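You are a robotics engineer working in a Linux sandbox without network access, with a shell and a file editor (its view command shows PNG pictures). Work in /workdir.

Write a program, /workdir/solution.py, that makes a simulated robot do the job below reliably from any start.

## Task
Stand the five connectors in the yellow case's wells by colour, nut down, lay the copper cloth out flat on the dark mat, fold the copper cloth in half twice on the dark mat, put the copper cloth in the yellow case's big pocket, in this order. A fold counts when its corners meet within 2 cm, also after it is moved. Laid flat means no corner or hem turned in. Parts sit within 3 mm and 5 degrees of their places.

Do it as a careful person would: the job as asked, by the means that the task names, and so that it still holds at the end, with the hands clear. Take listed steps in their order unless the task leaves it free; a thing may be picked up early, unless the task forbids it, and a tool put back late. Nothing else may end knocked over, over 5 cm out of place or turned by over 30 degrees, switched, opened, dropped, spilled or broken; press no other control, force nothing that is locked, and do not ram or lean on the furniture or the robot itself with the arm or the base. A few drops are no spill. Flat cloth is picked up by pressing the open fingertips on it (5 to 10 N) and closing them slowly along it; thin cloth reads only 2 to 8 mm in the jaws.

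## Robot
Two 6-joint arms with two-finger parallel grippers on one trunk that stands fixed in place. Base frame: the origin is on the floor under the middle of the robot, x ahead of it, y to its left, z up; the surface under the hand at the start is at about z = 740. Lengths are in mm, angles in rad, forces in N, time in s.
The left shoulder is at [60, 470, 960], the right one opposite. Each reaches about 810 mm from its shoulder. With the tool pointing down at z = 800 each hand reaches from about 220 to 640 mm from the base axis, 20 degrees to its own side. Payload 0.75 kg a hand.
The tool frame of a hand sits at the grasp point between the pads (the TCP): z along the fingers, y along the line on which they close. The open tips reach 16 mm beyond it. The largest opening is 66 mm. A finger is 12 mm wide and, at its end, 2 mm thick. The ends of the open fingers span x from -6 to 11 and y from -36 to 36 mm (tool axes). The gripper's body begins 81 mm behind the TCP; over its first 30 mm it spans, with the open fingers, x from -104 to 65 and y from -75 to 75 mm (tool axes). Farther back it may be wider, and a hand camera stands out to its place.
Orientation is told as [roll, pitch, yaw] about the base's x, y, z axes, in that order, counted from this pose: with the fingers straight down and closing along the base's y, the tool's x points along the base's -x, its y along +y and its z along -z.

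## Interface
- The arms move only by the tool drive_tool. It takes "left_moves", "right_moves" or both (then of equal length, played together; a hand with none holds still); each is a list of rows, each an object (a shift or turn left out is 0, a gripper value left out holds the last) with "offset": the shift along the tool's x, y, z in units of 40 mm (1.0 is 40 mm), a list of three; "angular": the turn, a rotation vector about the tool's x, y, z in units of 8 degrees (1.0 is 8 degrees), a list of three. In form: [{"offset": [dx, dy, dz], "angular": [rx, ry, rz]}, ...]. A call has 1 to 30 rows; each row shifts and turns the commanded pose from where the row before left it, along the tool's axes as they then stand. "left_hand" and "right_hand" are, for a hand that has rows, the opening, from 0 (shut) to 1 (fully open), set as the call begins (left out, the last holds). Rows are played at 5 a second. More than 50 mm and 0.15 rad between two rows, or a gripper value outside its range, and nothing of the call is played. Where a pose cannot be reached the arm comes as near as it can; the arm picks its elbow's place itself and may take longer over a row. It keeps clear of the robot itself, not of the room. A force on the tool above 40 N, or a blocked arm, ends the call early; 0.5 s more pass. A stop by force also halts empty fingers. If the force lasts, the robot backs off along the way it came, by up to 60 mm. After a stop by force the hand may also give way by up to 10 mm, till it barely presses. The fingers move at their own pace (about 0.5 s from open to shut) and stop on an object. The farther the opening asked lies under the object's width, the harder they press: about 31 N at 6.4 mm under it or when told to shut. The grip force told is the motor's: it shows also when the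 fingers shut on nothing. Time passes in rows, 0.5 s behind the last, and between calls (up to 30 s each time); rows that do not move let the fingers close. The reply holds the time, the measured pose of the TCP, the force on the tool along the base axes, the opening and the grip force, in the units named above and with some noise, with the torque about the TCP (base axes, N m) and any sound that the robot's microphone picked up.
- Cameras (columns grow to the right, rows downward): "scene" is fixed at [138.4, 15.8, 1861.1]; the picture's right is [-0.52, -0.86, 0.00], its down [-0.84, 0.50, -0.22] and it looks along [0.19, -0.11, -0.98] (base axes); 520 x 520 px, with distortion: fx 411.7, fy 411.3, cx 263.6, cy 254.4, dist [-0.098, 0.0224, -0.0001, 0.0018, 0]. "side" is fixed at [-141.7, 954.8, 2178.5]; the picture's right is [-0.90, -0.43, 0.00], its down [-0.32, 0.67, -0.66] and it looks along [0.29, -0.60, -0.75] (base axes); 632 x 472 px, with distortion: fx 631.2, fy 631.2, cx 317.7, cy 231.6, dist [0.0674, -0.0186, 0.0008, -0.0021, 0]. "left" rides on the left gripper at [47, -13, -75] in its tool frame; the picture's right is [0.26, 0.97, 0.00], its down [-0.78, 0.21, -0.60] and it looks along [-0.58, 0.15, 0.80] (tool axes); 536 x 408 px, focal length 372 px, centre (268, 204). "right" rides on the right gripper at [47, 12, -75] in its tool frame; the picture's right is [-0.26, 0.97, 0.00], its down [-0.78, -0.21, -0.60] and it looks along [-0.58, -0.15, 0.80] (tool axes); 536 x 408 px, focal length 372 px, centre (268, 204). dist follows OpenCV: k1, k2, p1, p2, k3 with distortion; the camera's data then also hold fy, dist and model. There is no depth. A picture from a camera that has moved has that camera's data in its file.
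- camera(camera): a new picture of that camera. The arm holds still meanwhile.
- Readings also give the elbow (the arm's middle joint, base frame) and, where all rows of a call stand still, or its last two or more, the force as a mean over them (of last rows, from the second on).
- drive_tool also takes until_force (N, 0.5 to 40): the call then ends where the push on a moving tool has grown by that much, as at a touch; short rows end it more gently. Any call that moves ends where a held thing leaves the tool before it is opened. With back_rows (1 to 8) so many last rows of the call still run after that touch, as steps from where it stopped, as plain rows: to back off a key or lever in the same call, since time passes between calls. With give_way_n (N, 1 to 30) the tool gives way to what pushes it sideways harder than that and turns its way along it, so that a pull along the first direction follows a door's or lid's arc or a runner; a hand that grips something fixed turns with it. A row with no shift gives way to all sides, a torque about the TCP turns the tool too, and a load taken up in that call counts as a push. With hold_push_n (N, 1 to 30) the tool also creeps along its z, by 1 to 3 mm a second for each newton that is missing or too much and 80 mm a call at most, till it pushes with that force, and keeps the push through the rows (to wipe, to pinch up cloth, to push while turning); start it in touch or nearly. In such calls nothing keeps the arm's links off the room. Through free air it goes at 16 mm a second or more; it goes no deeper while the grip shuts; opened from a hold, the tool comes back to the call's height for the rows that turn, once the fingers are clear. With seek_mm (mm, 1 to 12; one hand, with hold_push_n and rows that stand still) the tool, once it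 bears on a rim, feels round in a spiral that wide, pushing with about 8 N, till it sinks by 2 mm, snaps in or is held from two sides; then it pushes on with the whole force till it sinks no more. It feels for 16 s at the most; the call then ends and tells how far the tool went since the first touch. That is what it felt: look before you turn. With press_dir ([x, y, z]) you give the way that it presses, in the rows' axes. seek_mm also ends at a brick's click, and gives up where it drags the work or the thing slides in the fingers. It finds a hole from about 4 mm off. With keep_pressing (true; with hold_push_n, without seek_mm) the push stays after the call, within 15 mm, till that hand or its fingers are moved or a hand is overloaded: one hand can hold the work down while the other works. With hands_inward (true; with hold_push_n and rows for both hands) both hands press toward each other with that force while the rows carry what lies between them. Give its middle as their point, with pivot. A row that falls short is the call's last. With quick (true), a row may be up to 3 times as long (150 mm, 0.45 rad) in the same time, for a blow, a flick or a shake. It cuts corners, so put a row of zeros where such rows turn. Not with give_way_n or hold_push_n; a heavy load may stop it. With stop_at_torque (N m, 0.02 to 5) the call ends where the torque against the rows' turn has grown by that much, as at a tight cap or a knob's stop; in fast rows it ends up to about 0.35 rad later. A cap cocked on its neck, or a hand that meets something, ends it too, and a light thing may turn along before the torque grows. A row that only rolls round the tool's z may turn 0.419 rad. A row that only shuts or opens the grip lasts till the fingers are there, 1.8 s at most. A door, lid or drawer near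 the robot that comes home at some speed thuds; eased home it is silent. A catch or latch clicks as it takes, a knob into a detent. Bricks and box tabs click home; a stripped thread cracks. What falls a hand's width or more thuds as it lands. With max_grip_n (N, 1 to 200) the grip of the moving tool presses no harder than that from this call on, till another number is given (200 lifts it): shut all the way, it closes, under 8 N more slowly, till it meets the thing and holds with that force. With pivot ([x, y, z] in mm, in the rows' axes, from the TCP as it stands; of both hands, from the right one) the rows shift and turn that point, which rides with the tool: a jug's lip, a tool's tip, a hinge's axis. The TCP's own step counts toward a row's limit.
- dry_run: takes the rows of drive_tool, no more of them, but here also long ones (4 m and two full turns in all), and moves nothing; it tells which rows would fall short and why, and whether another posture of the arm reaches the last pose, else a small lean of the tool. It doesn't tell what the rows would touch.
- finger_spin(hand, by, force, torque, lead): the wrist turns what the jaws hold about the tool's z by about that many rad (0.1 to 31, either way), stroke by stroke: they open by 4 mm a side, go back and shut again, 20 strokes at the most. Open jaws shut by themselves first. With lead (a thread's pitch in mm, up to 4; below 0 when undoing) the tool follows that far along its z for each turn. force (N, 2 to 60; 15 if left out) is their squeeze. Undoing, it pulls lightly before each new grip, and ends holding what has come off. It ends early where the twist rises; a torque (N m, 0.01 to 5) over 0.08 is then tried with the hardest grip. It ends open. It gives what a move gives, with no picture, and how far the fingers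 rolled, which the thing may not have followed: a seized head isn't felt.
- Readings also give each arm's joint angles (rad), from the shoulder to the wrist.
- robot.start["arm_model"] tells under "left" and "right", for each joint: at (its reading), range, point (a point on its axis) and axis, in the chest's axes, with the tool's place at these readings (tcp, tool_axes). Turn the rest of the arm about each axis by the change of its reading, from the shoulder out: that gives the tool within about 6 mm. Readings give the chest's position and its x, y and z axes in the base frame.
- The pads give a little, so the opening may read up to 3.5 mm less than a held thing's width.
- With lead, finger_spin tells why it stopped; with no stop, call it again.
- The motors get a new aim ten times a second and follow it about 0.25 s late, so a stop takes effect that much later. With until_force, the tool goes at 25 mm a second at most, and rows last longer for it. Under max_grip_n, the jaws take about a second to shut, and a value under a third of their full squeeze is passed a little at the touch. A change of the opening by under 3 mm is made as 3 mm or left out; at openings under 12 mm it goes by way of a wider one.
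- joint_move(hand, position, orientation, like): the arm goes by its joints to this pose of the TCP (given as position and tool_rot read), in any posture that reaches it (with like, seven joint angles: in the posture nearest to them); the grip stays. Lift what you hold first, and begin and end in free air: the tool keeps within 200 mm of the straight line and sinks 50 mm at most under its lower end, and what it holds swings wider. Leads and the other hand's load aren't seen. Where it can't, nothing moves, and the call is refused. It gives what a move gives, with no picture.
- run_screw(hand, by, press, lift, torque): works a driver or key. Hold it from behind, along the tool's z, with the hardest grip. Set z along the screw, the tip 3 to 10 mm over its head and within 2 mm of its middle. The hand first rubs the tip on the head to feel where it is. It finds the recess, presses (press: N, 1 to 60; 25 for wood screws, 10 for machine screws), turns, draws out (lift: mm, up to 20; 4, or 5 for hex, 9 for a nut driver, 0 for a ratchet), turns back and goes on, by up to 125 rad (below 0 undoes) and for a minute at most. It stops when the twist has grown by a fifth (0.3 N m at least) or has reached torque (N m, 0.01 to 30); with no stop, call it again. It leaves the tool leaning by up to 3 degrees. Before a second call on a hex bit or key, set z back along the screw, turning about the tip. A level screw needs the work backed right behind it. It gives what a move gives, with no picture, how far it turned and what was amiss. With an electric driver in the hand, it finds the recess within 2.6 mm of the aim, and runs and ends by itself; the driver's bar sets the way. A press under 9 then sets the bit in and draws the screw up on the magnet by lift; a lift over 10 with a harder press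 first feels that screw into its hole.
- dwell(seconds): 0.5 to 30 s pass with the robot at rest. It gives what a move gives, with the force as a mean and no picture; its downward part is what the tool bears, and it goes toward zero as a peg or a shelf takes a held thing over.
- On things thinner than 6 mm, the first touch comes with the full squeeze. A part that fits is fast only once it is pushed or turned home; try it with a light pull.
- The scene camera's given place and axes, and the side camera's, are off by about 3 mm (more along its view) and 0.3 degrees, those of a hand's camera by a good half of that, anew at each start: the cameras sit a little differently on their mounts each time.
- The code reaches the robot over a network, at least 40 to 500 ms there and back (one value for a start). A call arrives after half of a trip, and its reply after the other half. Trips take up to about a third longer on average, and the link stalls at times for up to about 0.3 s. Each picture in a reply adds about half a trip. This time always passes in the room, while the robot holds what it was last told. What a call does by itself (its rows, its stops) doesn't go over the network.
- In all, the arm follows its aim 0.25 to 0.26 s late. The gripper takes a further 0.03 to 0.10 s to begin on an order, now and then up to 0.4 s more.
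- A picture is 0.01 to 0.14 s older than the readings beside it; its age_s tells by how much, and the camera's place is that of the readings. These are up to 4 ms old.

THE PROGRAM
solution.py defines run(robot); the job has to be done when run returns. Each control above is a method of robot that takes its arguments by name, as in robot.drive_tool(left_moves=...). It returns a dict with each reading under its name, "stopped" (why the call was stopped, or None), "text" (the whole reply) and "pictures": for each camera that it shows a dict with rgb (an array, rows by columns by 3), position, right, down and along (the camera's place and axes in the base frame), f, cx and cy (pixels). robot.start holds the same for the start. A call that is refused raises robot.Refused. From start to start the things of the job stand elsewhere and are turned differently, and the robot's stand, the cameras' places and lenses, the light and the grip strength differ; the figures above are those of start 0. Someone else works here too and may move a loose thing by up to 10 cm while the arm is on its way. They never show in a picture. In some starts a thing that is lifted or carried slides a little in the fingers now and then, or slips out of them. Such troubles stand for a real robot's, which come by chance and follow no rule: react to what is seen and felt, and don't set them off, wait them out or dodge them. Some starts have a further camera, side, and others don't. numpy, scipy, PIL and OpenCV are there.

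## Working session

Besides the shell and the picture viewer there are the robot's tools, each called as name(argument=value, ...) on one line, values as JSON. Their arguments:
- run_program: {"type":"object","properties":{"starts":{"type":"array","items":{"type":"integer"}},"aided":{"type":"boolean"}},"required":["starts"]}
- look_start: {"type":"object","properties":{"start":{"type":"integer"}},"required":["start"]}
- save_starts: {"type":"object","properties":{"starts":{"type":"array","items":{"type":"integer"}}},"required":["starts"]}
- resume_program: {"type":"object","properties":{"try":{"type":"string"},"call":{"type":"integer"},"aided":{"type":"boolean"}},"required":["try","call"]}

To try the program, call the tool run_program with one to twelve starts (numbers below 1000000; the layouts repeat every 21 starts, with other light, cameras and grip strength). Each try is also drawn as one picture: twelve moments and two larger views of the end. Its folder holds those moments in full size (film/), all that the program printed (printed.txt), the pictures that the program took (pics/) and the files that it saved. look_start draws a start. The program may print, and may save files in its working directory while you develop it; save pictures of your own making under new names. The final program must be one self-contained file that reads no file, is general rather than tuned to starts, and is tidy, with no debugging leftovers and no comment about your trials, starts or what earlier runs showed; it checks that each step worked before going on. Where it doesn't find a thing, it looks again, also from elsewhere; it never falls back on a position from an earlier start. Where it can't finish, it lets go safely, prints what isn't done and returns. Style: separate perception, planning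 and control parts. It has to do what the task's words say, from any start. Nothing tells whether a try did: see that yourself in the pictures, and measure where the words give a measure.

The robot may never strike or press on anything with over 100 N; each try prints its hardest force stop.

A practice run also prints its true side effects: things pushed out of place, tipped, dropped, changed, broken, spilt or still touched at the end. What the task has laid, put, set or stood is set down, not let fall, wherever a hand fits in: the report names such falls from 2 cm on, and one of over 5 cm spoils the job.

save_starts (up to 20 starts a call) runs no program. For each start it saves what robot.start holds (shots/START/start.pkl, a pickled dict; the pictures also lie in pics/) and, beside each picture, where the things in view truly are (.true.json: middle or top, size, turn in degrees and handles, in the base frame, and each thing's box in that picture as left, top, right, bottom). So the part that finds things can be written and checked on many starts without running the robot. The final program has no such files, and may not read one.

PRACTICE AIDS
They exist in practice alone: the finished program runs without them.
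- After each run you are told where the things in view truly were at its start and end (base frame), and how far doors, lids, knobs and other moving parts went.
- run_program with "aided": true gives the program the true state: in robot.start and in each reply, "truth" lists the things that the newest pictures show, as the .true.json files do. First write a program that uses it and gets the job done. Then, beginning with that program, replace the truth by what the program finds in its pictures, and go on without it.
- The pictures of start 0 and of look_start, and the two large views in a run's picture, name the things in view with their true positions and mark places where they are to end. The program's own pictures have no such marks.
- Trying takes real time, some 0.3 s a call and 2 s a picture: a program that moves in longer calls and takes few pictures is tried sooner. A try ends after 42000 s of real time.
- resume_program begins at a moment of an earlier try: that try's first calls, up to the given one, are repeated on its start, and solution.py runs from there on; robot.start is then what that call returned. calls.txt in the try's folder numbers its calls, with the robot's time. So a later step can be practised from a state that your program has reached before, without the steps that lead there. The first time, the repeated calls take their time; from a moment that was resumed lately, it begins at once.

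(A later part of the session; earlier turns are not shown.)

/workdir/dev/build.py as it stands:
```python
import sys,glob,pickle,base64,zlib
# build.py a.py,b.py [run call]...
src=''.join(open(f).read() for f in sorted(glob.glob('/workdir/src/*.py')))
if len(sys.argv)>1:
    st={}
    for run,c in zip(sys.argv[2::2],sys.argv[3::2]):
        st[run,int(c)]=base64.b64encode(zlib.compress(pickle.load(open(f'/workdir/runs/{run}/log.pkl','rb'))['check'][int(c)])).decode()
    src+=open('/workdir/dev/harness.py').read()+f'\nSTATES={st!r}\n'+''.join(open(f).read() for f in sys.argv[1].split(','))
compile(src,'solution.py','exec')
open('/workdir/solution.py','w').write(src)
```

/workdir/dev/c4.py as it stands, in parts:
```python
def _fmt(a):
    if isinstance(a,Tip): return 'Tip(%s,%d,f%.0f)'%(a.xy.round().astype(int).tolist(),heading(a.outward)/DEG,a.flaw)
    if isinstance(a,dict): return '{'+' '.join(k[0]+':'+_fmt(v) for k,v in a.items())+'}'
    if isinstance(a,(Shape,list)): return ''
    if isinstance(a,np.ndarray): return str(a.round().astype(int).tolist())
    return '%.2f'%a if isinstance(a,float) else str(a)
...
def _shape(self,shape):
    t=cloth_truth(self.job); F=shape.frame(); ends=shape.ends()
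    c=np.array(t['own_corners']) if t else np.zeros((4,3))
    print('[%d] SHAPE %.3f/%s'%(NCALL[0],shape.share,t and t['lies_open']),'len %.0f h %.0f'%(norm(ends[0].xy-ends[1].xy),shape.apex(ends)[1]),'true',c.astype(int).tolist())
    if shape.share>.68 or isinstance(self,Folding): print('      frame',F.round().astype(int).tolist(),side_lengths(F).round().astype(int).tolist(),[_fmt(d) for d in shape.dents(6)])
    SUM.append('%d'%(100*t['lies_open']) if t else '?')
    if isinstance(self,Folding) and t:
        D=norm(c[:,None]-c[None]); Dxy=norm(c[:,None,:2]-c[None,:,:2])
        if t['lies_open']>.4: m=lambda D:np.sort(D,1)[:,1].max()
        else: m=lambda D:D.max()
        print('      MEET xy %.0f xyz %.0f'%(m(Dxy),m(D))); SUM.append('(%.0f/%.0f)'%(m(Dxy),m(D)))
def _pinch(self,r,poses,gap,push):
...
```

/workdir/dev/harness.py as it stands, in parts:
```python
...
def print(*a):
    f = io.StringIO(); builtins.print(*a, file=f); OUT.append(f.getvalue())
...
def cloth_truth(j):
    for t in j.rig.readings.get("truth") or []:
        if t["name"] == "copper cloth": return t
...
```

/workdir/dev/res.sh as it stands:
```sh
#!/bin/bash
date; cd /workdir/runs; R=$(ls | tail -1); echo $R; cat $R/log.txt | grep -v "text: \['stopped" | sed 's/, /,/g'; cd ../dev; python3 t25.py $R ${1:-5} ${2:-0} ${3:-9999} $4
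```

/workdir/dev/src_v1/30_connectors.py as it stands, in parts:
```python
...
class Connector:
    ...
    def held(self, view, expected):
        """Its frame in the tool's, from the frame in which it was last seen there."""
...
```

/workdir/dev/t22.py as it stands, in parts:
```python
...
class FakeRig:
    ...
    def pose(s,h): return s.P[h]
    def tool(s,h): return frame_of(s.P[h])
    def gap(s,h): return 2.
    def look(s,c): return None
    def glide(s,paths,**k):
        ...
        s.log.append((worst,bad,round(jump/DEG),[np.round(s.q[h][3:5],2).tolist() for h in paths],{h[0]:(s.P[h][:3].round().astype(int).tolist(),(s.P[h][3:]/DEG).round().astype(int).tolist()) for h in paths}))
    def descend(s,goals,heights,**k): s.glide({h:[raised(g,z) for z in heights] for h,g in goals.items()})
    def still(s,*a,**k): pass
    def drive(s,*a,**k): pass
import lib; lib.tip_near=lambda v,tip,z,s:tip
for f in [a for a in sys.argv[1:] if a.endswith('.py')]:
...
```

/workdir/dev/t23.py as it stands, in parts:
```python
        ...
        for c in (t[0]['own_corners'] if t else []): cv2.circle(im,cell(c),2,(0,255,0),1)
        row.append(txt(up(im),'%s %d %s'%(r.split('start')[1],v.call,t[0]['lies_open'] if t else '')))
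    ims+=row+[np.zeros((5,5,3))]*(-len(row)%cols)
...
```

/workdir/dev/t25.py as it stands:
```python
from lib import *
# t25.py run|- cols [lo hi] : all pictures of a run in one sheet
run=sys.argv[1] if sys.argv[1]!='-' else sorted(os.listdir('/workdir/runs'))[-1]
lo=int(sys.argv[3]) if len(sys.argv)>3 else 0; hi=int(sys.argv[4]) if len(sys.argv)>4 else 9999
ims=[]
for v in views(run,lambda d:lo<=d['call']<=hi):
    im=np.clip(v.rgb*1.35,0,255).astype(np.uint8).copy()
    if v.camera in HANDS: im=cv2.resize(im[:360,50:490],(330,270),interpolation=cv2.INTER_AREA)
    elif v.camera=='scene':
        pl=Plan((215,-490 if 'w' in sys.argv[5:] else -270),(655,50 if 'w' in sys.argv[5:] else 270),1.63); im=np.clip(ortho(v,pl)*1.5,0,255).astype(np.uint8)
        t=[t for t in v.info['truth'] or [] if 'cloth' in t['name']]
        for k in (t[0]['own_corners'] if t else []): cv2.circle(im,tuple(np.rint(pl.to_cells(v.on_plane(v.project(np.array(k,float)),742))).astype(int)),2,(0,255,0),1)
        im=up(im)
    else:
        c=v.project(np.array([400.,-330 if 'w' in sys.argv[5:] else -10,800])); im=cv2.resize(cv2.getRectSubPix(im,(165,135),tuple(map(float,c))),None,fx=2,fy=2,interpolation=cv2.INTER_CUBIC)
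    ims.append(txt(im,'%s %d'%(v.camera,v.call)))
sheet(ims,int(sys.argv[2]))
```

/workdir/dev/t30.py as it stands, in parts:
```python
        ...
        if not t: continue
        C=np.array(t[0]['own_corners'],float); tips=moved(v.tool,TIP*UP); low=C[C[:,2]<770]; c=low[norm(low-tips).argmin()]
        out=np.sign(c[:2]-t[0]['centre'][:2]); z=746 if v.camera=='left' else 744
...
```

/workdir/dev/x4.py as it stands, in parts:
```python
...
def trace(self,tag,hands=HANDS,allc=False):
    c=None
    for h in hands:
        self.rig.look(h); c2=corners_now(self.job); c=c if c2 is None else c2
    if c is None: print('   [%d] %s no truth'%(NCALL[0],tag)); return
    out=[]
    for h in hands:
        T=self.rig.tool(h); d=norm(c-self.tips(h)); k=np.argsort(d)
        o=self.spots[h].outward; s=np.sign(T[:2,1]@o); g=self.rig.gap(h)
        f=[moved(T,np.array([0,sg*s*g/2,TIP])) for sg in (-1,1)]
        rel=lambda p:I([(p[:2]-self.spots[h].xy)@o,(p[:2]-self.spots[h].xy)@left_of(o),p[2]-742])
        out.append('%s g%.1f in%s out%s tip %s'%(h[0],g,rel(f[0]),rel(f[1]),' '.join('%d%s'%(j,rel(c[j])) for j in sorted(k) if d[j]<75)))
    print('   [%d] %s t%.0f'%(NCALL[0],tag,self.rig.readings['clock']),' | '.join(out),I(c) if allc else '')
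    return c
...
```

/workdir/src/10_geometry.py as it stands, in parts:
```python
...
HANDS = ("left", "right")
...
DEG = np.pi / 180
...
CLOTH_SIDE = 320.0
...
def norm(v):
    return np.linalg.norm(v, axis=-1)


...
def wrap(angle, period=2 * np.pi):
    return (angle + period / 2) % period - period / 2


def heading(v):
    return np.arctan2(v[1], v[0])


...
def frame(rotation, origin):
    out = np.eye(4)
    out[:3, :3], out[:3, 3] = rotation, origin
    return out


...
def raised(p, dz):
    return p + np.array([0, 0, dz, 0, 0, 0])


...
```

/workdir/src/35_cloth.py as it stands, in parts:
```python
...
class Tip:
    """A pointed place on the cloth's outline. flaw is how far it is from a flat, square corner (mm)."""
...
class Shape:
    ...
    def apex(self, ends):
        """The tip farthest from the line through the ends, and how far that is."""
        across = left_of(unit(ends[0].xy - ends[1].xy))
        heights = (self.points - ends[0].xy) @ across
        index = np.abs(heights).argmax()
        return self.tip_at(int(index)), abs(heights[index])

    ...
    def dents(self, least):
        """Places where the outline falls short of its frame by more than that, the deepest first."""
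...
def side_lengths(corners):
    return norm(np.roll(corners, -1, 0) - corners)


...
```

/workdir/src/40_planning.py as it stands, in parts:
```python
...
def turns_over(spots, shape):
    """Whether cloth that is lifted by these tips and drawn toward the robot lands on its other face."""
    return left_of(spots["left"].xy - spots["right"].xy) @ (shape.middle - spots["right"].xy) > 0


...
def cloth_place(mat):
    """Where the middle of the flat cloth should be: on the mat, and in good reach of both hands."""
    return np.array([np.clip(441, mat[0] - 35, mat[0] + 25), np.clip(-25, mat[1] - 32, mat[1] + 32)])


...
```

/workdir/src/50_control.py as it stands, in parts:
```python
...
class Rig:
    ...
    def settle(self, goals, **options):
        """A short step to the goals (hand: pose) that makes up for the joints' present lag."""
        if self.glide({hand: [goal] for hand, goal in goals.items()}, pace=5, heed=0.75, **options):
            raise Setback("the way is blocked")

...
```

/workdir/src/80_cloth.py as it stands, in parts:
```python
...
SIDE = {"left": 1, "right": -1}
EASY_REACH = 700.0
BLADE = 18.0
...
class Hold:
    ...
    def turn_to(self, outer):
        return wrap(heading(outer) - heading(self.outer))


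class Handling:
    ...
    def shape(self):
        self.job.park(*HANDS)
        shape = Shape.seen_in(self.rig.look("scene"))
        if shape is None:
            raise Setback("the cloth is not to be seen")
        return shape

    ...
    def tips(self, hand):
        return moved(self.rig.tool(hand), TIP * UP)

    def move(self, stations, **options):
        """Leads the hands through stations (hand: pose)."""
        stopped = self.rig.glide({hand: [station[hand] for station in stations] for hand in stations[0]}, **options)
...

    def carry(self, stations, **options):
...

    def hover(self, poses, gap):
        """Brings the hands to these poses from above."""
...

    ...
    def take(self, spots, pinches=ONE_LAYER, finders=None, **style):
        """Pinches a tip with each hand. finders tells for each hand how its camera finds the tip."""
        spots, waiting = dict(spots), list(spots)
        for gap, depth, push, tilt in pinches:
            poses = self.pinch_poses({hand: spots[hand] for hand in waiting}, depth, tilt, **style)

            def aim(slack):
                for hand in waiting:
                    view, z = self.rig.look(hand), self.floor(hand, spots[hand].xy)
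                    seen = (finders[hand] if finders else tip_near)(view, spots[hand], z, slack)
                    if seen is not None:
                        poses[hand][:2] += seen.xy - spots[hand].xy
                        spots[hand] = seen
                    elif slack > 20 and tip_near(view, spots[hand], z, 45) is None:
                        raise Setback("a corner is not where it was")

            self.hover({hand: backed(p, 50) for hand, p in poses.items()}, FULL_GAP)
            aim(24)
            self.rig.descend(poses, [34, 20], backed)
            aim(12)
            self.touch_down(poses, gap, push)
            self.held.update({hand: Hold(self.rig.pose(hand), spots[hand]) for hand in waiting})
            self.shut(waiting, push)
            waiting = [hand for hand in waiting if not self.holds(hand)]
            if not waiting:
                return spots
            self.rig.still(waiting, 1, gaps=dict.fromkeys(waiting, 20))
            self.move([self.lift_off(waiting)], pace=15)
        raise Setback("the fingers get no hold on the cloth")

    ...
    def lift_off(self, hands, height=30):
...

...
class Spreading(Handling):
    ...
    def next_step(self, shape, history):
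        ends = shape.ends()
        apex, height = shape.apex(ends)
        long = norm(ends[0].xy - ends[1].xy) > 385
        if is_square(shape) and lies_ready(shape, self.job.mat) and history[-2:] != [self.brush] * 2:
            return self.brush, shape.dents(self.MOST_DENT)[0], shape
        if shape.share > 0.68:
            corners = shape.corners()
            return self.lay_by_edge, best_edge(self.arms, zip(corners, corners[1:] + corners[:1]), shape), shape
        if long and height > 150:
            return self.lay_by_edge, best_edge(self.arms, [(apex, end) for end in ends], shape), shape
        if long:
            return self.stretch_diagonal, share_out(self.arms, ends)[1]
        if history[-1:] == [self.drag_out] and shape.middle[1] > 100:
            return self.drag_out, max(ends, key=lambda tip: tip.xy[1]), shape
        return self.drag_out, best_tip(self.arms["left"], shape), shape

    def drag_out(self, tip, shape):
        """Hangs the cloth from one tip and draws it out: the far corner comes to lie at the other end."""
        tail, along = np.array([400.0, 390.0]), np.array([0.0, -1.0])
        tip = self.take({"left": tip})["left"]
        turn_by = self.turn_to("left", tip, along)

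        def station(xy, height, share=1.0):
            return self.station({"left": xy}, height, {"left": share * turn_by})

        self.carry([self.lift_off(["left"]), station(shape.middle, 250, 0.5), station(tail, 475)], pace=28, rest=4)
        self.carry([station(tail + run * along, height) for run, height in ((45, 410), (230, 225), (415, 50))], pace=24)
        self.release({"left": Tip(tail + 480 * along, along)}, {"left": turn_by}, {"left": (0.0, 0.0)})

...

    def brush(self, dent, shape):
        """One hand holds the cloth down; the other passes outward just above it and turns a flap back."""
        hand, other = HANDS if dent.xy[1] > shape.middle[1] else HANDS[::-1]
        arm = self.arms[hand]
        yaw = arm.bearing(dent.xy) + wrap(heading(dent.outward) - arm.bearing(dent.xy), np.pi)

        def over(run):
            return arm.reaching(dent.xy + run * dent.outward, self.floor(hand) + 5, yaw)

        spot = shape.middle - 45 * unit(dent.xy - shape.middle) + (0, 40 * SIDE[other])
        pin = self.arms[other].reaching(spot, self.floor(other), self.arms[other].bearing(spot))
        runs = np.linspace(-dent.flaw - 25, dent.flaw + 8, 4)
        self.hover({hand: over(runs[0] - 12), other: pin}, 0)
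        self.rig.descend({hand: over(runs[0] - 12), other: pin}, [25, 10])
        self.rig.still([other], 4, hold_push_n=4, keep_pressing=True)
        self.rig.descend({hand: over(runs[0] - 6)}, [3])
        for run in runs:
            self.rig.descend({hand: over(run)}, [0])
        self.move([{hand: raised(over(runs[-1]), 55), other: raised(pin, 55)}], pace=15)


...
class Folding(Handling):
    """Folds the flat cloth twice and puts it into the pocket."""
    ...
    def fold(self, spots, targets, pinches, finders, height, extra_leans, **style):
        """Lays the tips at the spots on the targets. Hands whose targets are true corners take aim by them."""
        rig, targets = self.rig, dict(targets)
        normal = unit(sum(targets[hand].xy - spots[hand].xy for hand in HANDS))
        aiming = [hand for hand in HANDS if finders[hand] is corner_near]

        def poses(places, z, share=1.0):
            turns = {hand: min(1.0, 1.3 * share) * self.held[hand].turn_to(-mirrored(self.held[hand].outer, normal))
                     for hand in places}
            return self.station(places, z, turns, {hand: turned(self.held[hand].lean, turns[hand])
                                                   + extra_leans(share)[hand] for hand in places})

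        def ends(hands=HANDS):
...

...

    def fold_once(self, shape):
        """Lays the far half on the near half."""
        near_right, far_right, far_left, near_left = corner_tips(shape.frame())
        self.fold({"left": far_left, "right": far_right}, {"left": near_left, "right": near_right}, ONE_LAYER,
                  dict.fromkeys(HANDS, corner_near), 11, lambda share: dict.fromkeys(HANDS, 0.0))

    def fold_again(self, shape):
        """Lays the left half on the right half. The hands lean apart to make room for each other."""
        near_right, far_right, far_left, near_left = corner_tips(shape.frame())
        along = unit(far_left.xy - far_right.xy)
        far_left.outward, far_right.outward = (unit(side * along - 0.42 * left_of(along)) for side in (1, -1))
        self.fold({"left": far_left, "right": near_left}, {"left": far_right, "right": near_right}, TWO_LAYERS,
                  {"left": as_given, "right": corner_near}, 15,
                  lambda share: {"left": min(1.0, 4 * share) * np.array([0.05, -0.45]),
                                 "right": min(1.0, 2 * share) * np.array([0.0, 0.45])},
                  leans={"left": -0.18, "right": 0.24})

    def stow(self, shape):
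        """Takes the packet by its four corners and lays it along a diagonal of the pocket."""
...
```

```bash
cd /workdir/dev; sed -n 74,108p src_v1/80_cloth.py; ls ../runs | tail -30; cat ../runs/037_start11/log.txt | head -30
```

```text
                if seen is None:
                    raise Setback("a corner is not where it was")
                spots[hand] = tip if as_given else seen
            self.pinch(planned(), gap, push)
            self.blades.update(dict.fromkeys(waiting, depth + gap / 2))
            waiting = [hand for hand in waiting if not self.holds(hand)]
            if not waiting:
                return spots
            self.rig.still(waiting, 1, gaps=dict.fromkeys(waiting, 20))
            self.move([self.lift_off(waiting)], pace=15)
        raise Setback("the fingers get no hold on the cloth")

    def pinch(self, poses, gap, push):
        """Presses the open fingertips down at these poses and closes them."""
        rig = self.rig
        rig.descend({hand: p - np.r_[11 * p[4:], 0, 0, 0, 0] for hand, p in poses.items()}, [36, 22, 10],
                    gaps=dict.fromkeys(poses, gap))
        rig.still(poses, 5, hold_push_n=push)
        for hand, p in poses.items():
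            self.job.touch[HANDS.index(hand)] += 0.5 * np.clip(rig.pose(hand)[2] - p[2], -3, 3)
            self.yaws[hand] = p[3]
        rig.still(poses, 5, gaps=dict.fromkeys(poses, 0), hold_push_n=push)

    def station(self, places, height, turns, leans=None):
        """Poses with the fingertips that high over the mat, each hand turned from its yaw at the pinch."""
        poses = {}
        for hand, xy in places.items():
            arm = self.arms[hand]
            yaw = np.clip(self.yaws[hand] + turns[hand], arm.bearing(xy) - 2.0, arm.bearing(xy) + 2.0)
            poses[hand] = arm.reaching(xy, self.floor(hand) + height, yaw, leans[hand] if leans else (0.0, 0.0))
        return poses

    def lift_off(self, hands):
        return {hand: raised(self.rig.pose(hand), 30) for hand in hands}

036_start1
036_start10
036_start11
036_start2
036_start3
036_start4
036_start5
036_start6
036_start7
036_start8
036_start9
037_start0
037_start1
037_start10
037_start11
037_start12
037_start2
037_start4
037_start5
037_start6
037_start7
037_start8
037_start9
038_start11
039_start11
040_start11
041_start11
042_start11
043_start11
044_start11
{'follow': 1.0, 'taut': 10, 'height': 8.0, 'ybias': 1.5}
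mat [432.43 -32.46  -0.  ] case [ 436.48 -377.36   -0.  ]
[38] SHAPE 0.207/0.22 len 236 h 97 true [[527, 341, 746], [482, 265, 741], [417, 141, 743], [543, 295, 741]]
[38] DRAG_OUT Tip([419, 138],-162,f6) 
   seen l [0.0, -0.0]
   down [('l', [1, -1, 1])]
   [46] pinched l tips [443, 142, 746] gap 1.7 loc [[13, -1, -12]] C [[527, 341, 746], [482, 265, 741], [438, 154, 758], [543, 294, 742]]
   pinch 38 [('l', [12, 1, 2], 'yaw -72 lean 2', 1.7)]
[54] SHAPE 0.358/0.37 len 414 h 79 true [[431, 359, 743], [379, 251, 757], [381, -52, 755], [357, 227, 755]]
[54] STRETCH_DIAGONAL {l:Tip([429, 355],66,f12) r:Tip([393, -58],-115,f34)}
   seen l [3.0, 0.0]
   seen r [-6.0, 0.0]
   down [('l', [4, 0, 1]), ('r', [1, 1, -2])]
   [64] pinched l tips [429, 331, 744] gap 1.7 loc [[-1, 2, -9]] | r tips [401, -35, 743] gap 1.7 loc [[15, 1, -16]] C [[431, 333, 753], [391, 246, 754], [388, -28, 759], [361, 231, 753]]
   pinch 38 [('l', [1, -13, 1], 'yaw -23 lean 2', 1.7), ('r', [9, 12, -1], 'yaw -25 lean 2', 1.7)]
[72] SHAPE 0.547/0.53 len 428 h 223 true [[539, 244, 741], [316, 24, 743], [548, -181, 768], [537, 114, 744]]
[72] LAY_BY_EDGE {l:Tip([317, 21],-177,f3) r:Tip([555, -187],-88,f11)} 
   seen l [1.0, 1.0]
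   seen r [1.0, 0.0]
   down [('l', [-1, 2, 0]), ('r', [1, 3, -1])]
   [82] pinched l tips [339, 20, 745] gap 1.9 loc [[1, -2, 2]] | r tips [559, -160, 742] gap 1.9 loc [[-3, 3, -21]] C [[539, 243, 741], [337, 21, 743], [562, -158, 763], [537, 114, 744]]
   pinch 38 [('l', [10, -3, 0], 'yaw -88 lean 2', 1.9), ('r', [3, 15, -1], 'yaw 1 lean 2', 1.9)]
[92] SHAPE 0.999/0.96 len 461 h 224 true [[606, 154, 744], [289, 136, 743], [274, -166, 748], [595, -167, 744]]
      frame [[277, -166], [599, -173], [613, 158], [293, 147]] [323, 331, 319, 313] ['Tip([298, 139],121,f9)', 'Tip([607, 151],52,f9)', 'Tip([288, -75],161,f8)', 'Tip([292, -2],177,f7)']
[92] FOLD_ONCE 
   seen l [-5.0, -8.0]
   seen r [-2.0, 3.0]
   down [('l', [0, 0, 2]), ('r', [0, 1, 0])]
   [102] pinched l tips [602, 133, 749] gap 1.9 loc [[9, 2, -7]] | r tips [591, -150, 744] gap 1.9 loc [[1, 3, -5]] C [[596, 142, 753], [298, 146, 743], [285, -168, 745], [588, -150, 749]]
   pinch 38 [('l', [-7, -12, 3], 'yaw -45 lean 12', 1.9), ('r', [-5, 10, 0], 'yaw 43 lean 9', 1.9)]
```

```bash
cd /workdir; python3 - <<'E'
s=open('src/80_cloth.py').read()
a=s.index('    def drag_out(self, tip, shape):'); b=s.index('    def brush(self, dent, shape):')
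new='''    def unroll(self, targets, turns, leans=None, height=20.0):
        """Lets the held tips down on the targets, and strokes them outward with the opened fingers."""
        leans = leans or {hand: -0.35 * tip.outward for hand, tip in targets.items()}
        places = {hand: tip.xy - (BLADE + 0.6 * height) * tip.outward for hand, tip in targets.items()}
        self.rig.descend(self.station(places, height, turns, leans), [7, 0])
        self.rig.still(targets, 1, gaps=dict.fromkeys(targets, 26))
        away = {}
        for hand, tip in targets.items():
            run = np.clip(EASY_REACH - norm(places[hand] - self.arms[hand].shoulder[:2]), 0, 32)
            away.update(self.station({hand: places[hand] + run * tip.outward}, height + 8, turns, leans))
        self.move([away, {hand: raised(p, 50) for hand, p in away.items()}], pace=12)

    def drag_out(self, tip, shape):
        """Hangs the cloth from one tip and draws it out: the far corner comes to lie at the other end."""
        tail, along = np.array([400.0, 390.0]), np.array([0.0, -1.0])
        self.take({"left": tip})
        turn_by = self.held["left"].turn_to(along)

        def station(xy, height, share=1.0):
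            return self.station({"left": xy}, height, {"left": share * turn_by})

        self.carry([self.lift_off(["left"]), station(shape.middle, 250, 0.5), station(tail, 475)], pace=28, rest=4)
        self.carry([station(tail + run * along, height) for run, height in ((45, 410), (230, 225), (415, 50))], pace=24)
        self.unroll({"left": Tip(tail + 475 * along, along)}, {"left": turn_by}, {"left": (0.0, 0.0)})

    def stretch_diagonal(self, spots):
        """Lifts two opposite corners and lays the cloth as a triangle that points to the robot."""
        self.take(spots)
        outwards = {hand: np.array([0.0, SIDE[hand]]) for hand in HANDS}
        turns = {hand: self.held[hand].turn_to(outwards[hand]) for hand in HANDS}
        y, half = self.job.mat[1] / 2 + 40, CLOTH_SIDE / np.sqrt(2)

        def station(x, height, slack=2):
            return self.station({hand: (x, y) + (half - BLADE - slack) * outwards[hand] for hand in HANDS}, height, turns)

        self.carry([self.lift_off(HANDS), station(350, 180, 10), station(310, 265)], pace=24, rest=4)
        self.carry([station(335, 200), station(510, 40)], pace=20)
        self.unroll({hand: Tip((540, y) + (half + 8) * outwards[hand], outwards[hand]) for hand in HANDS},
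                    turns, {hand: -0.3 * outwards[hand] for hand in HANDS})

    def lay_by_edge(self, spots, shape):
        """Lifts two neighbouring corners, wipes the far hem open, and lays the cloth toward the robot."""
        spots = self.take(spots)
        swing = wrap(np.pi / 2 - heading(spots["left"].xy - spots["right"].xy))
        turns = {hand: swing - 1.35 * SIDE[hand] * turns_over(spots, shape) for hand in HANDS}
        middle = cloth_place(self.job.mat)
        targets = {hand: Tip(middle + (-CLOTH_SIDE / 2 - 9, SIDE[hand] * (CLOTH_SIDE / 2 + 4)), (-1, SIDE[hand]))
                   for hand in HANDS}

        def places(run, slack=0.0):
            return {hand: tip.xy - (BLADE + 8) * tip.outward + (run, -SIDE[hand] * slack) for hand, tip in targets.items()}

        half_way = {hand: (spots[hand].xy + xy) / 2 for hand, xy in places(200, 8).items()}
        self.carry([self.lift_off(HANDS), self.station(half_way, 170, dict.fromkeys(HANDS, swing / 2)),
                    self.station(places(230, 3), 320, turns), self.station(places(310), 345, turns)], pace=25, rest=3)
        self.carry([self.station(places(run), height, turns) for run, height in
                    ((250, 270), (160, 215), (50, 215), (15, 345), (320, 345))], pace=25, rest=4)
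        self.carry([self.station(places(run), height, turns) for run, height in ((290, 290), (150, 140), (40, 42))], pace=20)
        self.unroll(targets, turns)

'''
s=s[:a]+new+s[b:]
s=s.replace("self.hover({hand: over(runs[0] - 12), other: pin}, 0)","self.hover({hand: raised(over(runs[0] - 12), 55), other: raised(pin, 55)}, 0)")
open('src/80_cloth.py','w').write(s)
E
cd dev; cat > c5.py <<'E'

def I(a): return str(np.rint(a).astype(int).tolist()).replace(' ','')
def _fmt(a):
    if isinstance(a,Tip): return 'Tip(%s,%d,f%.0f)'%(I(a.xy),heading(a.outward)/DEG,a.flaw)
    if isinstance(a,dict): return '{'+' '.join(k[0]+':'+_fmt(v) for k,v in a.items())+'}'
    if isinstance(a,(Shape,list)): return ''
    if isinstance(a,np.ndarray): return I(a)
    return '%.2f'%a if isinstance(a,float) else str(a)
SUM=[]; TRACE=[False]
def _wrap(cls,name,after=None,short=None,before=None):
    f=getattr(cls,name)
    def g(self,*a,**k):
        if short: print('[%d] %s'%(NCALL[0],name.upper()),*[_fmt(x) for x in a]); SUM.append(short)
        if before: before(self,*a,**k)
        try: r=f(self,*a,**k)
        except Setback as e:
            if short: print('   SETBACK',e); SUM.append('!')
            raise
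        if after: after(self,r,*a,**k)
        return r
    setattr(cls,name,g)
def corners_now(job):
    t=cloth_truth(job)
    return np.array(t['own_corners'],float) if t else None
def _shape(self,shape):
    t=cloth_truth(self.job); F=shape.frame(); ends=shape.ends()
    c=np.array(t['own_corners']) if t else np.zeros((4,3))
    print('[%d] SHAPE %.3f/%s'%(NCALL[0],shape.share,t and t['lies_open']),'len %.0f h %.0f'%(norm(ends[0].xy-ends[1].xy),shape.apex(ends)[1]),'true',I(c))
    if shape.share>.68 or isinstance(self,Folding): print('      frame',I(F),I(side_lengths(F)),[_fmt(d) for d in shape.dents(6)])
    SUM.append('%d'%(100*t['lies_open']) if t else '?')
    if isinstance(self,Folding) and t:
        D=norm(c[:,None]-c[None]); Dxy=norm(c[:,None,:2]-c[None,:,:2])
        if t['lies_open']>.4: m=lambda D:np.sort(D,1)[:,1].max()
        else: m=lambda D:D.max()
        print('      MEET xy %.0f xyz %.0f'%(m(Dxy),m(D))); SUM.append('(%.0f/%.0f)'%(m(Dxy),m(D)))
def trace(self,tag,hands=HANDS):
    "true corners in each hand's hold axes: outward, left, height over the mat (from the fingertips in xy)"
    c=None
    for h in hands:
        self.rig.look(h); c2=corners_now(self.job); c=c if c2 is None else c2
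    if c is None: print('   [%d] %s no truth'%(NCALL[0],tag)); return
    out=[]
    for h in hands:
        tp=self.tips(h); d=norm(c-tp); k=np.argsort(d); T=self.rig.tool(h)
        out.append('%s g%.1f at%s %s'%(h[0],self.rig.gap(h),I(tp-(0,0,742)),' '.join('%d%s'%(j,I(c[j]-tp)) for j in sorted(k) if d[j]<75)))
    print('   [%d] %s'%(NCALL[0],tag),' | '.join(out))
def _touch(self,r,poses,gap,push):
    print('   touch %d'%gap,*['%s miss%s at%s yaw %.0f lean %.0f'%(h[0],I((self.rig.pose(h)-p)[:3]),I(self.tips(h)[:2]),p[3]/DEG,norm(p[4:])/DEG) for h,p in poses.items()])
    if TRACE[0]: trace(self,'down',list(poses))
def _shut(self,r,hands,push):
    if TRACE[0]: trace(self,'shut',hands)
    else: print('   gaps',[self.rig.gap(h) for h in hands])
def _take(self,r,*a,**k): print('   took',_fmt(r))
def _prerelease(self,poses,*a,**k):
    print('   targets',_fmt(getattr(self,'targets',{})))
    if TRACE[0]: trace(self,'over',list(poses))
_wrap(Handling,'shape',_shape); _wrap(Handling,'touch_down',_touch); _wrap(Handling,'shut',_shut); _wrap(Handling,'take',_take); _wrap(Handling,'release',before=_prerelease)
for n,s in (('drag_out','D'),('stretch_diagonal','S'),('lay_by_edge','L'),('brush','B')): _wrap(Spreading,n,short=s)
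for n,s in (('fold_once','F1'),('fold_again','F2'),('stow','W')): _wrap(Folding,n,short=s)
def _finder(name):
    f=globals()[name]
    def g(view,tip,z,slack):
        r=f(view,tip,z,slack); print('     %s %d %s'%(name,slack,I(tip.xy)),r and I(r.xy-tip.xy)); return r
    globals()[name]=g
_finder('corner_near'); _finder('tip_near')
E
cat > e30.py <<'E'
def experiment(job):
    try:
        TRACE[0]=True; F=Folding(job); shape=F.shape()
        F.fold_once(shape); shape=F.shape(); F.fold_again(shape); shape=F.shape(); F.stow(shape); job.rig.look('right'); F.shape()
    finally: builtins.print(*SUM)
E
python3 - <<'E'
s=open('t22.py').read()
s=s.replace("    def descend(s,goals,heights,**k): s.glide({h:[raised(g,z) for z in heights] for h,g in goals.items()})","    def descend(s,goals,heights,offset=raised,**k): s.glide({h:[offset(g,z) for z in heights] for h,g in goals.items()})\n    def settle(s,goals,**k): s.glide({h:[g] for h,g in goals.items()})")
s=s.replace("lib.tip_near=lambda v,tip,z,s:tip","lib.tip_near=lambda v,tip,z,s:tip; lib.corner_near=lambda v,tip,z,s:tip")
open('t22.py','w').write(s)
E
python3 t22.py
```

```text
(430, -30) 0 F1 room (90, (5, 5), 0) bad [0, 0, 0, 0, 0, 0, 0, 0, 0] jump [23, 19, 0, 0, 0, 4, 0, 0, 1]
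(430, -30) 0 F2 room (43, (7, 5), 1) bad [0, 0, 0, 0, 0, 0, 0, 0, 0] jump [25, 26, 0, 0, 0, 5, 0, 0, 1]
(430, -30) 0 W room (584, (3, 5), 3) bad [0, 0, 0, 0, 0, 0, 0, 0] jump [25, 0, 0, 0, 9, 2, 0, 1]
(430, -30) 0 Lfar room (68, (5, 5), 1) bad [0, 0, 0, 0, 0, 0, 0, 0, 0] jump [34, 0, 0, 0, 9, 8, 9, 7, 3]
(430, -30) 0 Lnear room (94, (5, 5), 1) bad [0, 0, 0, 0, 0, 0, 0, 0, 0] jump [26, 0, 0, 0, 11, 8, 9, 7, 2]
(430, -30) 0 D room (527, (3, 2), 1) bad [0, 0, 0, 0, 0, 0, 0, 0] jump [21, 0, 0, 0, 8, 10, 1, 1]
(430, -30) 0 S room (223, (3, 2), 1) bad [0, 0, 0, 0, 0, 0, 0, 0] jump [25, 0, 0, 0, 4, 6, 3, 1]
(480, -80) 5 F1 room (96, (5, 5), 0) bad [0, 0, 0, 0, 0, 0, 0, 0, 0] jump [26, 17, 0, 0, 0, 4, 0, 0, 1]
(480, -80) 5 F2 room (29, (7, 5), 1) bad [0, 0, 0, 0, 0, 0, 0, 0, 0] jump [19, 26, 0, 0, 0, 5, 0, 0, 1]
(480, -80) 5 W room (587, (3, 5), 3) bad [0, 0, 0, 0, 0, 0, 0, 0] jump [24, 0, 0, 0, 10, 3, 0, 1]
(480, -80) 5 Lfar room (68, (5, 5), 1) bad [0, 0, 0, 0, 0, 0, 0, 0, 0] jump [32, 0, 0, 0, 10, 9, 10, 6, 1]
(480, -80) 5 Lnear room (140, (5, 7), 1) bad [0, 0, 0, 0, 0, 0, 0, 0, 0] jump [29, 0, 0, 0, 11, 9, 10, 6, 1]
(480, -80) 5 D room (527, (3, 2), 1) bad [0, 0, 0, 0, 0, 0, 0, 0] jump [21, 0, 0, 0, 8, 10, 1, 1]
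(480, -80) 5 S room (223, (3, 2), 1) bad [0, 0, 0, 0, 0, 0, 0, 0] jump [25, 0, 0, 0, 5, 6, 3, 1]
(480, 20) -5 F1 room (98, (5, 5), 0) bad [0, 0, 0, 0, 0, 0, 0, 0, 0] jump [24, 17, 0, 1, 0, 4, 0, 0, 1]
(480, 20) -5 F2 room (45, (7, 2), 0) bad [0, 0, 0, 0, 0, 0, 0, 0, 0] jump [32, 29, 0, 1, 0, 4, 1, 0, 1]
(480, 20) -5 W room (583, (3, 5), 3) bad [0, 0, 0, 0, 0, 0, 0, 0] jump [26, 0, 0, 0, 5, 3, 0, 1]
(480, 20) -5 Lfar room (68, (5, 5), 1) bad [0, 0, 0, 0, 0, 0, 0, 0, 0] jump [33, 0, 1, 0, 10, 8, 7, 6, 1]
(480, 20) -5 Lnear room (94, (5, 5), 1) bad [0, 0, 0, 0, 0, 0, 0, 0, 0] jump [25, 0, 0, 0, 11, 8, 7, 7, 1]
(480, 20) -5 D room (527, (3, 2), 1) bad [0, 0, 0, 0, 0, 0, 0, 0] jump [21, 0, 0, 0, 8, 10, 1, 1]
(480, 20) -5 S room (223, (3, 2), 1) bad [0, 0, 0, 0, 0, 0, 0, 0] jump [25, 0, 0, 0, 4, 7, 3, 1]
```

```bash
cd /workdir/dev; python3 build.py c5.py,e30.py 037_start11 92
```

```text
(no output)
```

resume_program(try="037_start11", call=92, aided=true)

```text
start 11: the program ran to its end; ended at 387 s after 90 calls; force stops 0; side effects: none; picture: runs/045_start11/film.png
truly, at the start (base frame, mm): red attenuator middle [337.0, -535.0, 768.0], turned -47.0 degrees; orange attenuator middle [242.0, -434.0, 768.0], turned 10.0 degrees; blue attenuator middle [241.0, -276.0, 768.0], turned -82.0 degrees; white finned load middle [252.0, -501.0, 769.0], turned -94.0 degrees; green stub aerial middle [251.0, -336.0, 780.0], turned -102.0 degrees; copper cloth middle [482.0, 247.0, 759.0], its own corners [[527.0, 341.0, 746.0], [482.0, 265.0, 741.0], [417.0, 141.0, 743.0], [543.0, 295.0, 741.0]], 22% lying open; dark mat top [430.0, -30.0, 742.0], turned -90.0 degrees; yellow case's big pocket top [465.0, -375.0, 744.0], turned -90.0 degrees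; yellow case middle [435.0, -375.0, 757.0], turned -90.0 degrees
truly, at the end (base frame, mm): red attenuator middle [337.0, -535.0, 768.0], turned -47.0 degrees; orange attenuator middle [242.0, -434.0, 768.0], turned 10.0 degrees; blue attenuator middle [241.0, -276.0, 768.0], turned -82.0 degrees; white finned load middle [252.0, -501.0, 769.0], turned -94.0 degrees; green stub aerial middle [251.0, -336.0, 780.0], turned -102.0 degrees; copper cloth middle [467.0, -365.0, 758.0], its own corners [[378.0, -290.0, 745.0], [486.0, -376.0, 745.0], [357.0, -348.0, 748.0], [394.0, -284.0, 745.0]], 23% lying open; dark mat top [430.0, -30.0, 742.0], turned -90.0 degrees; yellow case's big pocket top [465.0, -375.0, 744.0], turned -90.0 degrees
96 (321/321) F1 49 (20/22) F2 27 (229/230) W 23 (138/138)
```

```bash
cd /workdir/dev; ./res.sh 7 0 9999 w
```

```text
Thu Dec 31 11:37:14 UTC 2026
045_start11
resumed ('037_start11',92) 218.6 219.0
[93] SHAPE 0.998/0.96 len 461 h 222 true [[606,154,744],[289,136,743],[274,-166,748],[595,-167,744]]
      frame [[277,-166],[599,-173],[613,158],[293,147]] [323,330,320,314] ['Tip([299,139],125,f10)','Tip([606,151],46,f9)','Tip([289,-65],178,f8)','Tip([292,6],-179,f7)']
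      MEET xy 321 xyz 321
[93] FOLD_ONCE 
     corner_near 24 [293,147] [-7,-2]
     tip_near 30 [286,144] [5,-12]
     corner_near 24 [277,-166] [-2,2]
     tip_near 30 [275,-165] [0,0]
     corner_near 24 [613,158] [-2,-6]
     corner_near 24 [599,-173] [0,1]
     corner_near 12 [611,151] [0,1]
     corner_near 12 [599,-172] [0,0]
   touch 34 l miss[2,-1,2] at[609,139] yaw -45 lean 12 r miss[3,2,0] at[599,-158] yaw 43 lean 9
   [109] down l g33.6 at[609,139,6] 0[-3,14,-4] | r g34.1 at[599,-158,1] 3[-2,-8,1]
   [113] shut l g1.9 at[598,127,7] 0[-3,6,6] | r g1.7 at[588,-148,2] 3[-5,-2,9]
   took {l:Tip([610,152],44,f0) r:Tip([599,-172],-46,f0)}
     tip_near 35 [286,144] [6,-8]
     tip_near 35 [275,-165] [1,-1]
   targets {l:Tip([287,148],134,f0) r:Tip([275,-166],-137,f0)}
   [119] over l g1.9 at[292,124,41] 0[0,4,8] 1[-2,13,-40] | r g1.4 at[279,-144,36] 2[-6,-22,-34] 3[4,-4,9]
[126] SHAPE 0.522/0.49 len 362 h 142 true [[271,148,752],[288,138,743],[273,-166,743],[269,-162,744]]
      frame [[271,-170],[437,-173],[438,154],[274,155]] [166,327,164,325] ['Tip([279,149],130,f8)','Tip([432,-169],-41,f6)']
      MEET xy 20 xyz 22
[126] FOLD_AGAIN 
     corner_near 24 [271,-170] [0,0]
     tip_near 30 [272,-170] [2,5]
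     tip_near 45 [438,154] [-7,-5]
     corner_near 24 [274,155] None
     tip_near 45 [274,155] [8,-3]
     corner_near 12 [274,155] None
   touch 38 l miss[-4,-1,0] at[424,144] yaw -23 lean 11 r miss[0,1,3] at[286,153] yaw 55 lean 23
   [141] down l g38.4 at[424,144,5]  | r g37.7 at[286,153,6] 0[-14,-1,-5] 1[0,-11,-5]
   [145] shut l g4.3 at[420,130,5]  | r g1.9 at[297,148,6] 0[-9,-6,12] 1[-8,-9,-6]
   took {l:Tip([438,154],67,f0) r:Tip([274,155],134,f0)}
     tip_near 35 [272,-170] [4,4]
   targets {l:Tip([437,-173],-67,f0) r:Tip([274,-170],-135,f0)}
   [150] over l g2.9 at[411,-129,22]  | r g1.9 at[293,-166,41] 0[-7,4,15] 2[-19,1,-39] 3[-25,11,-39]
[157] SHAPE 0.274/0.27 len 238 h 112 true [[267,-177,743],[417,-4,764],[274,-165,744],[268,-155,744]]
      frame [[266,-185],[434,-175],[442,3],[274,-18]] [169,178,169,167] ['Tip([428,-8],39,f17)','Tip([430,-167],-64,f8)','Tip([271,-178],-129,f8)']
      MEET xy 229 xyz 230
[157] STOW 
     corner_near 24 [266,-185] [1,6]
     corner_near 12 [267,-179] [0,0]
   touch 44 r miss[1,2,2] at[279,-167] yaw 135 lean 7
   [167] down r g44.2 at[279,-167,3] 0[-12,-10,-2] 2[-5,2,-1] 3[-11,12,-1]
   [170] shut r g2.6 at[295,-151,3] 0[0,0,1] 2[-15,-6,-2] 3[-8,5,14]
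   took {r:Tip([267,-180],-134,f0)}
   targets {l:Tip([437,-173],-67,f0) r:Tip([274,-170],-135,f0)}
   [174] over r g2.4 at[404,-315,41] 0[0,3,2] 2[-41,-37,-35] 3[6,16,11]
[182] SHAPE 0.211/0.23 len 200 h 87 true [[378,-290,745],[486,-376,745],[357,-348,748],[394,-284,745]]
      frame [[352,-435],[530,-443],[575,-323],[395,-275]] [177,129,186,165] ['Tip([395,-412],-151,f49)','Tip([538,-347],32,f44)','Tip([404,-290],122,f17)','Tip([525,-438],-48,f6)']
      MEET xy 138 xyz 138
```

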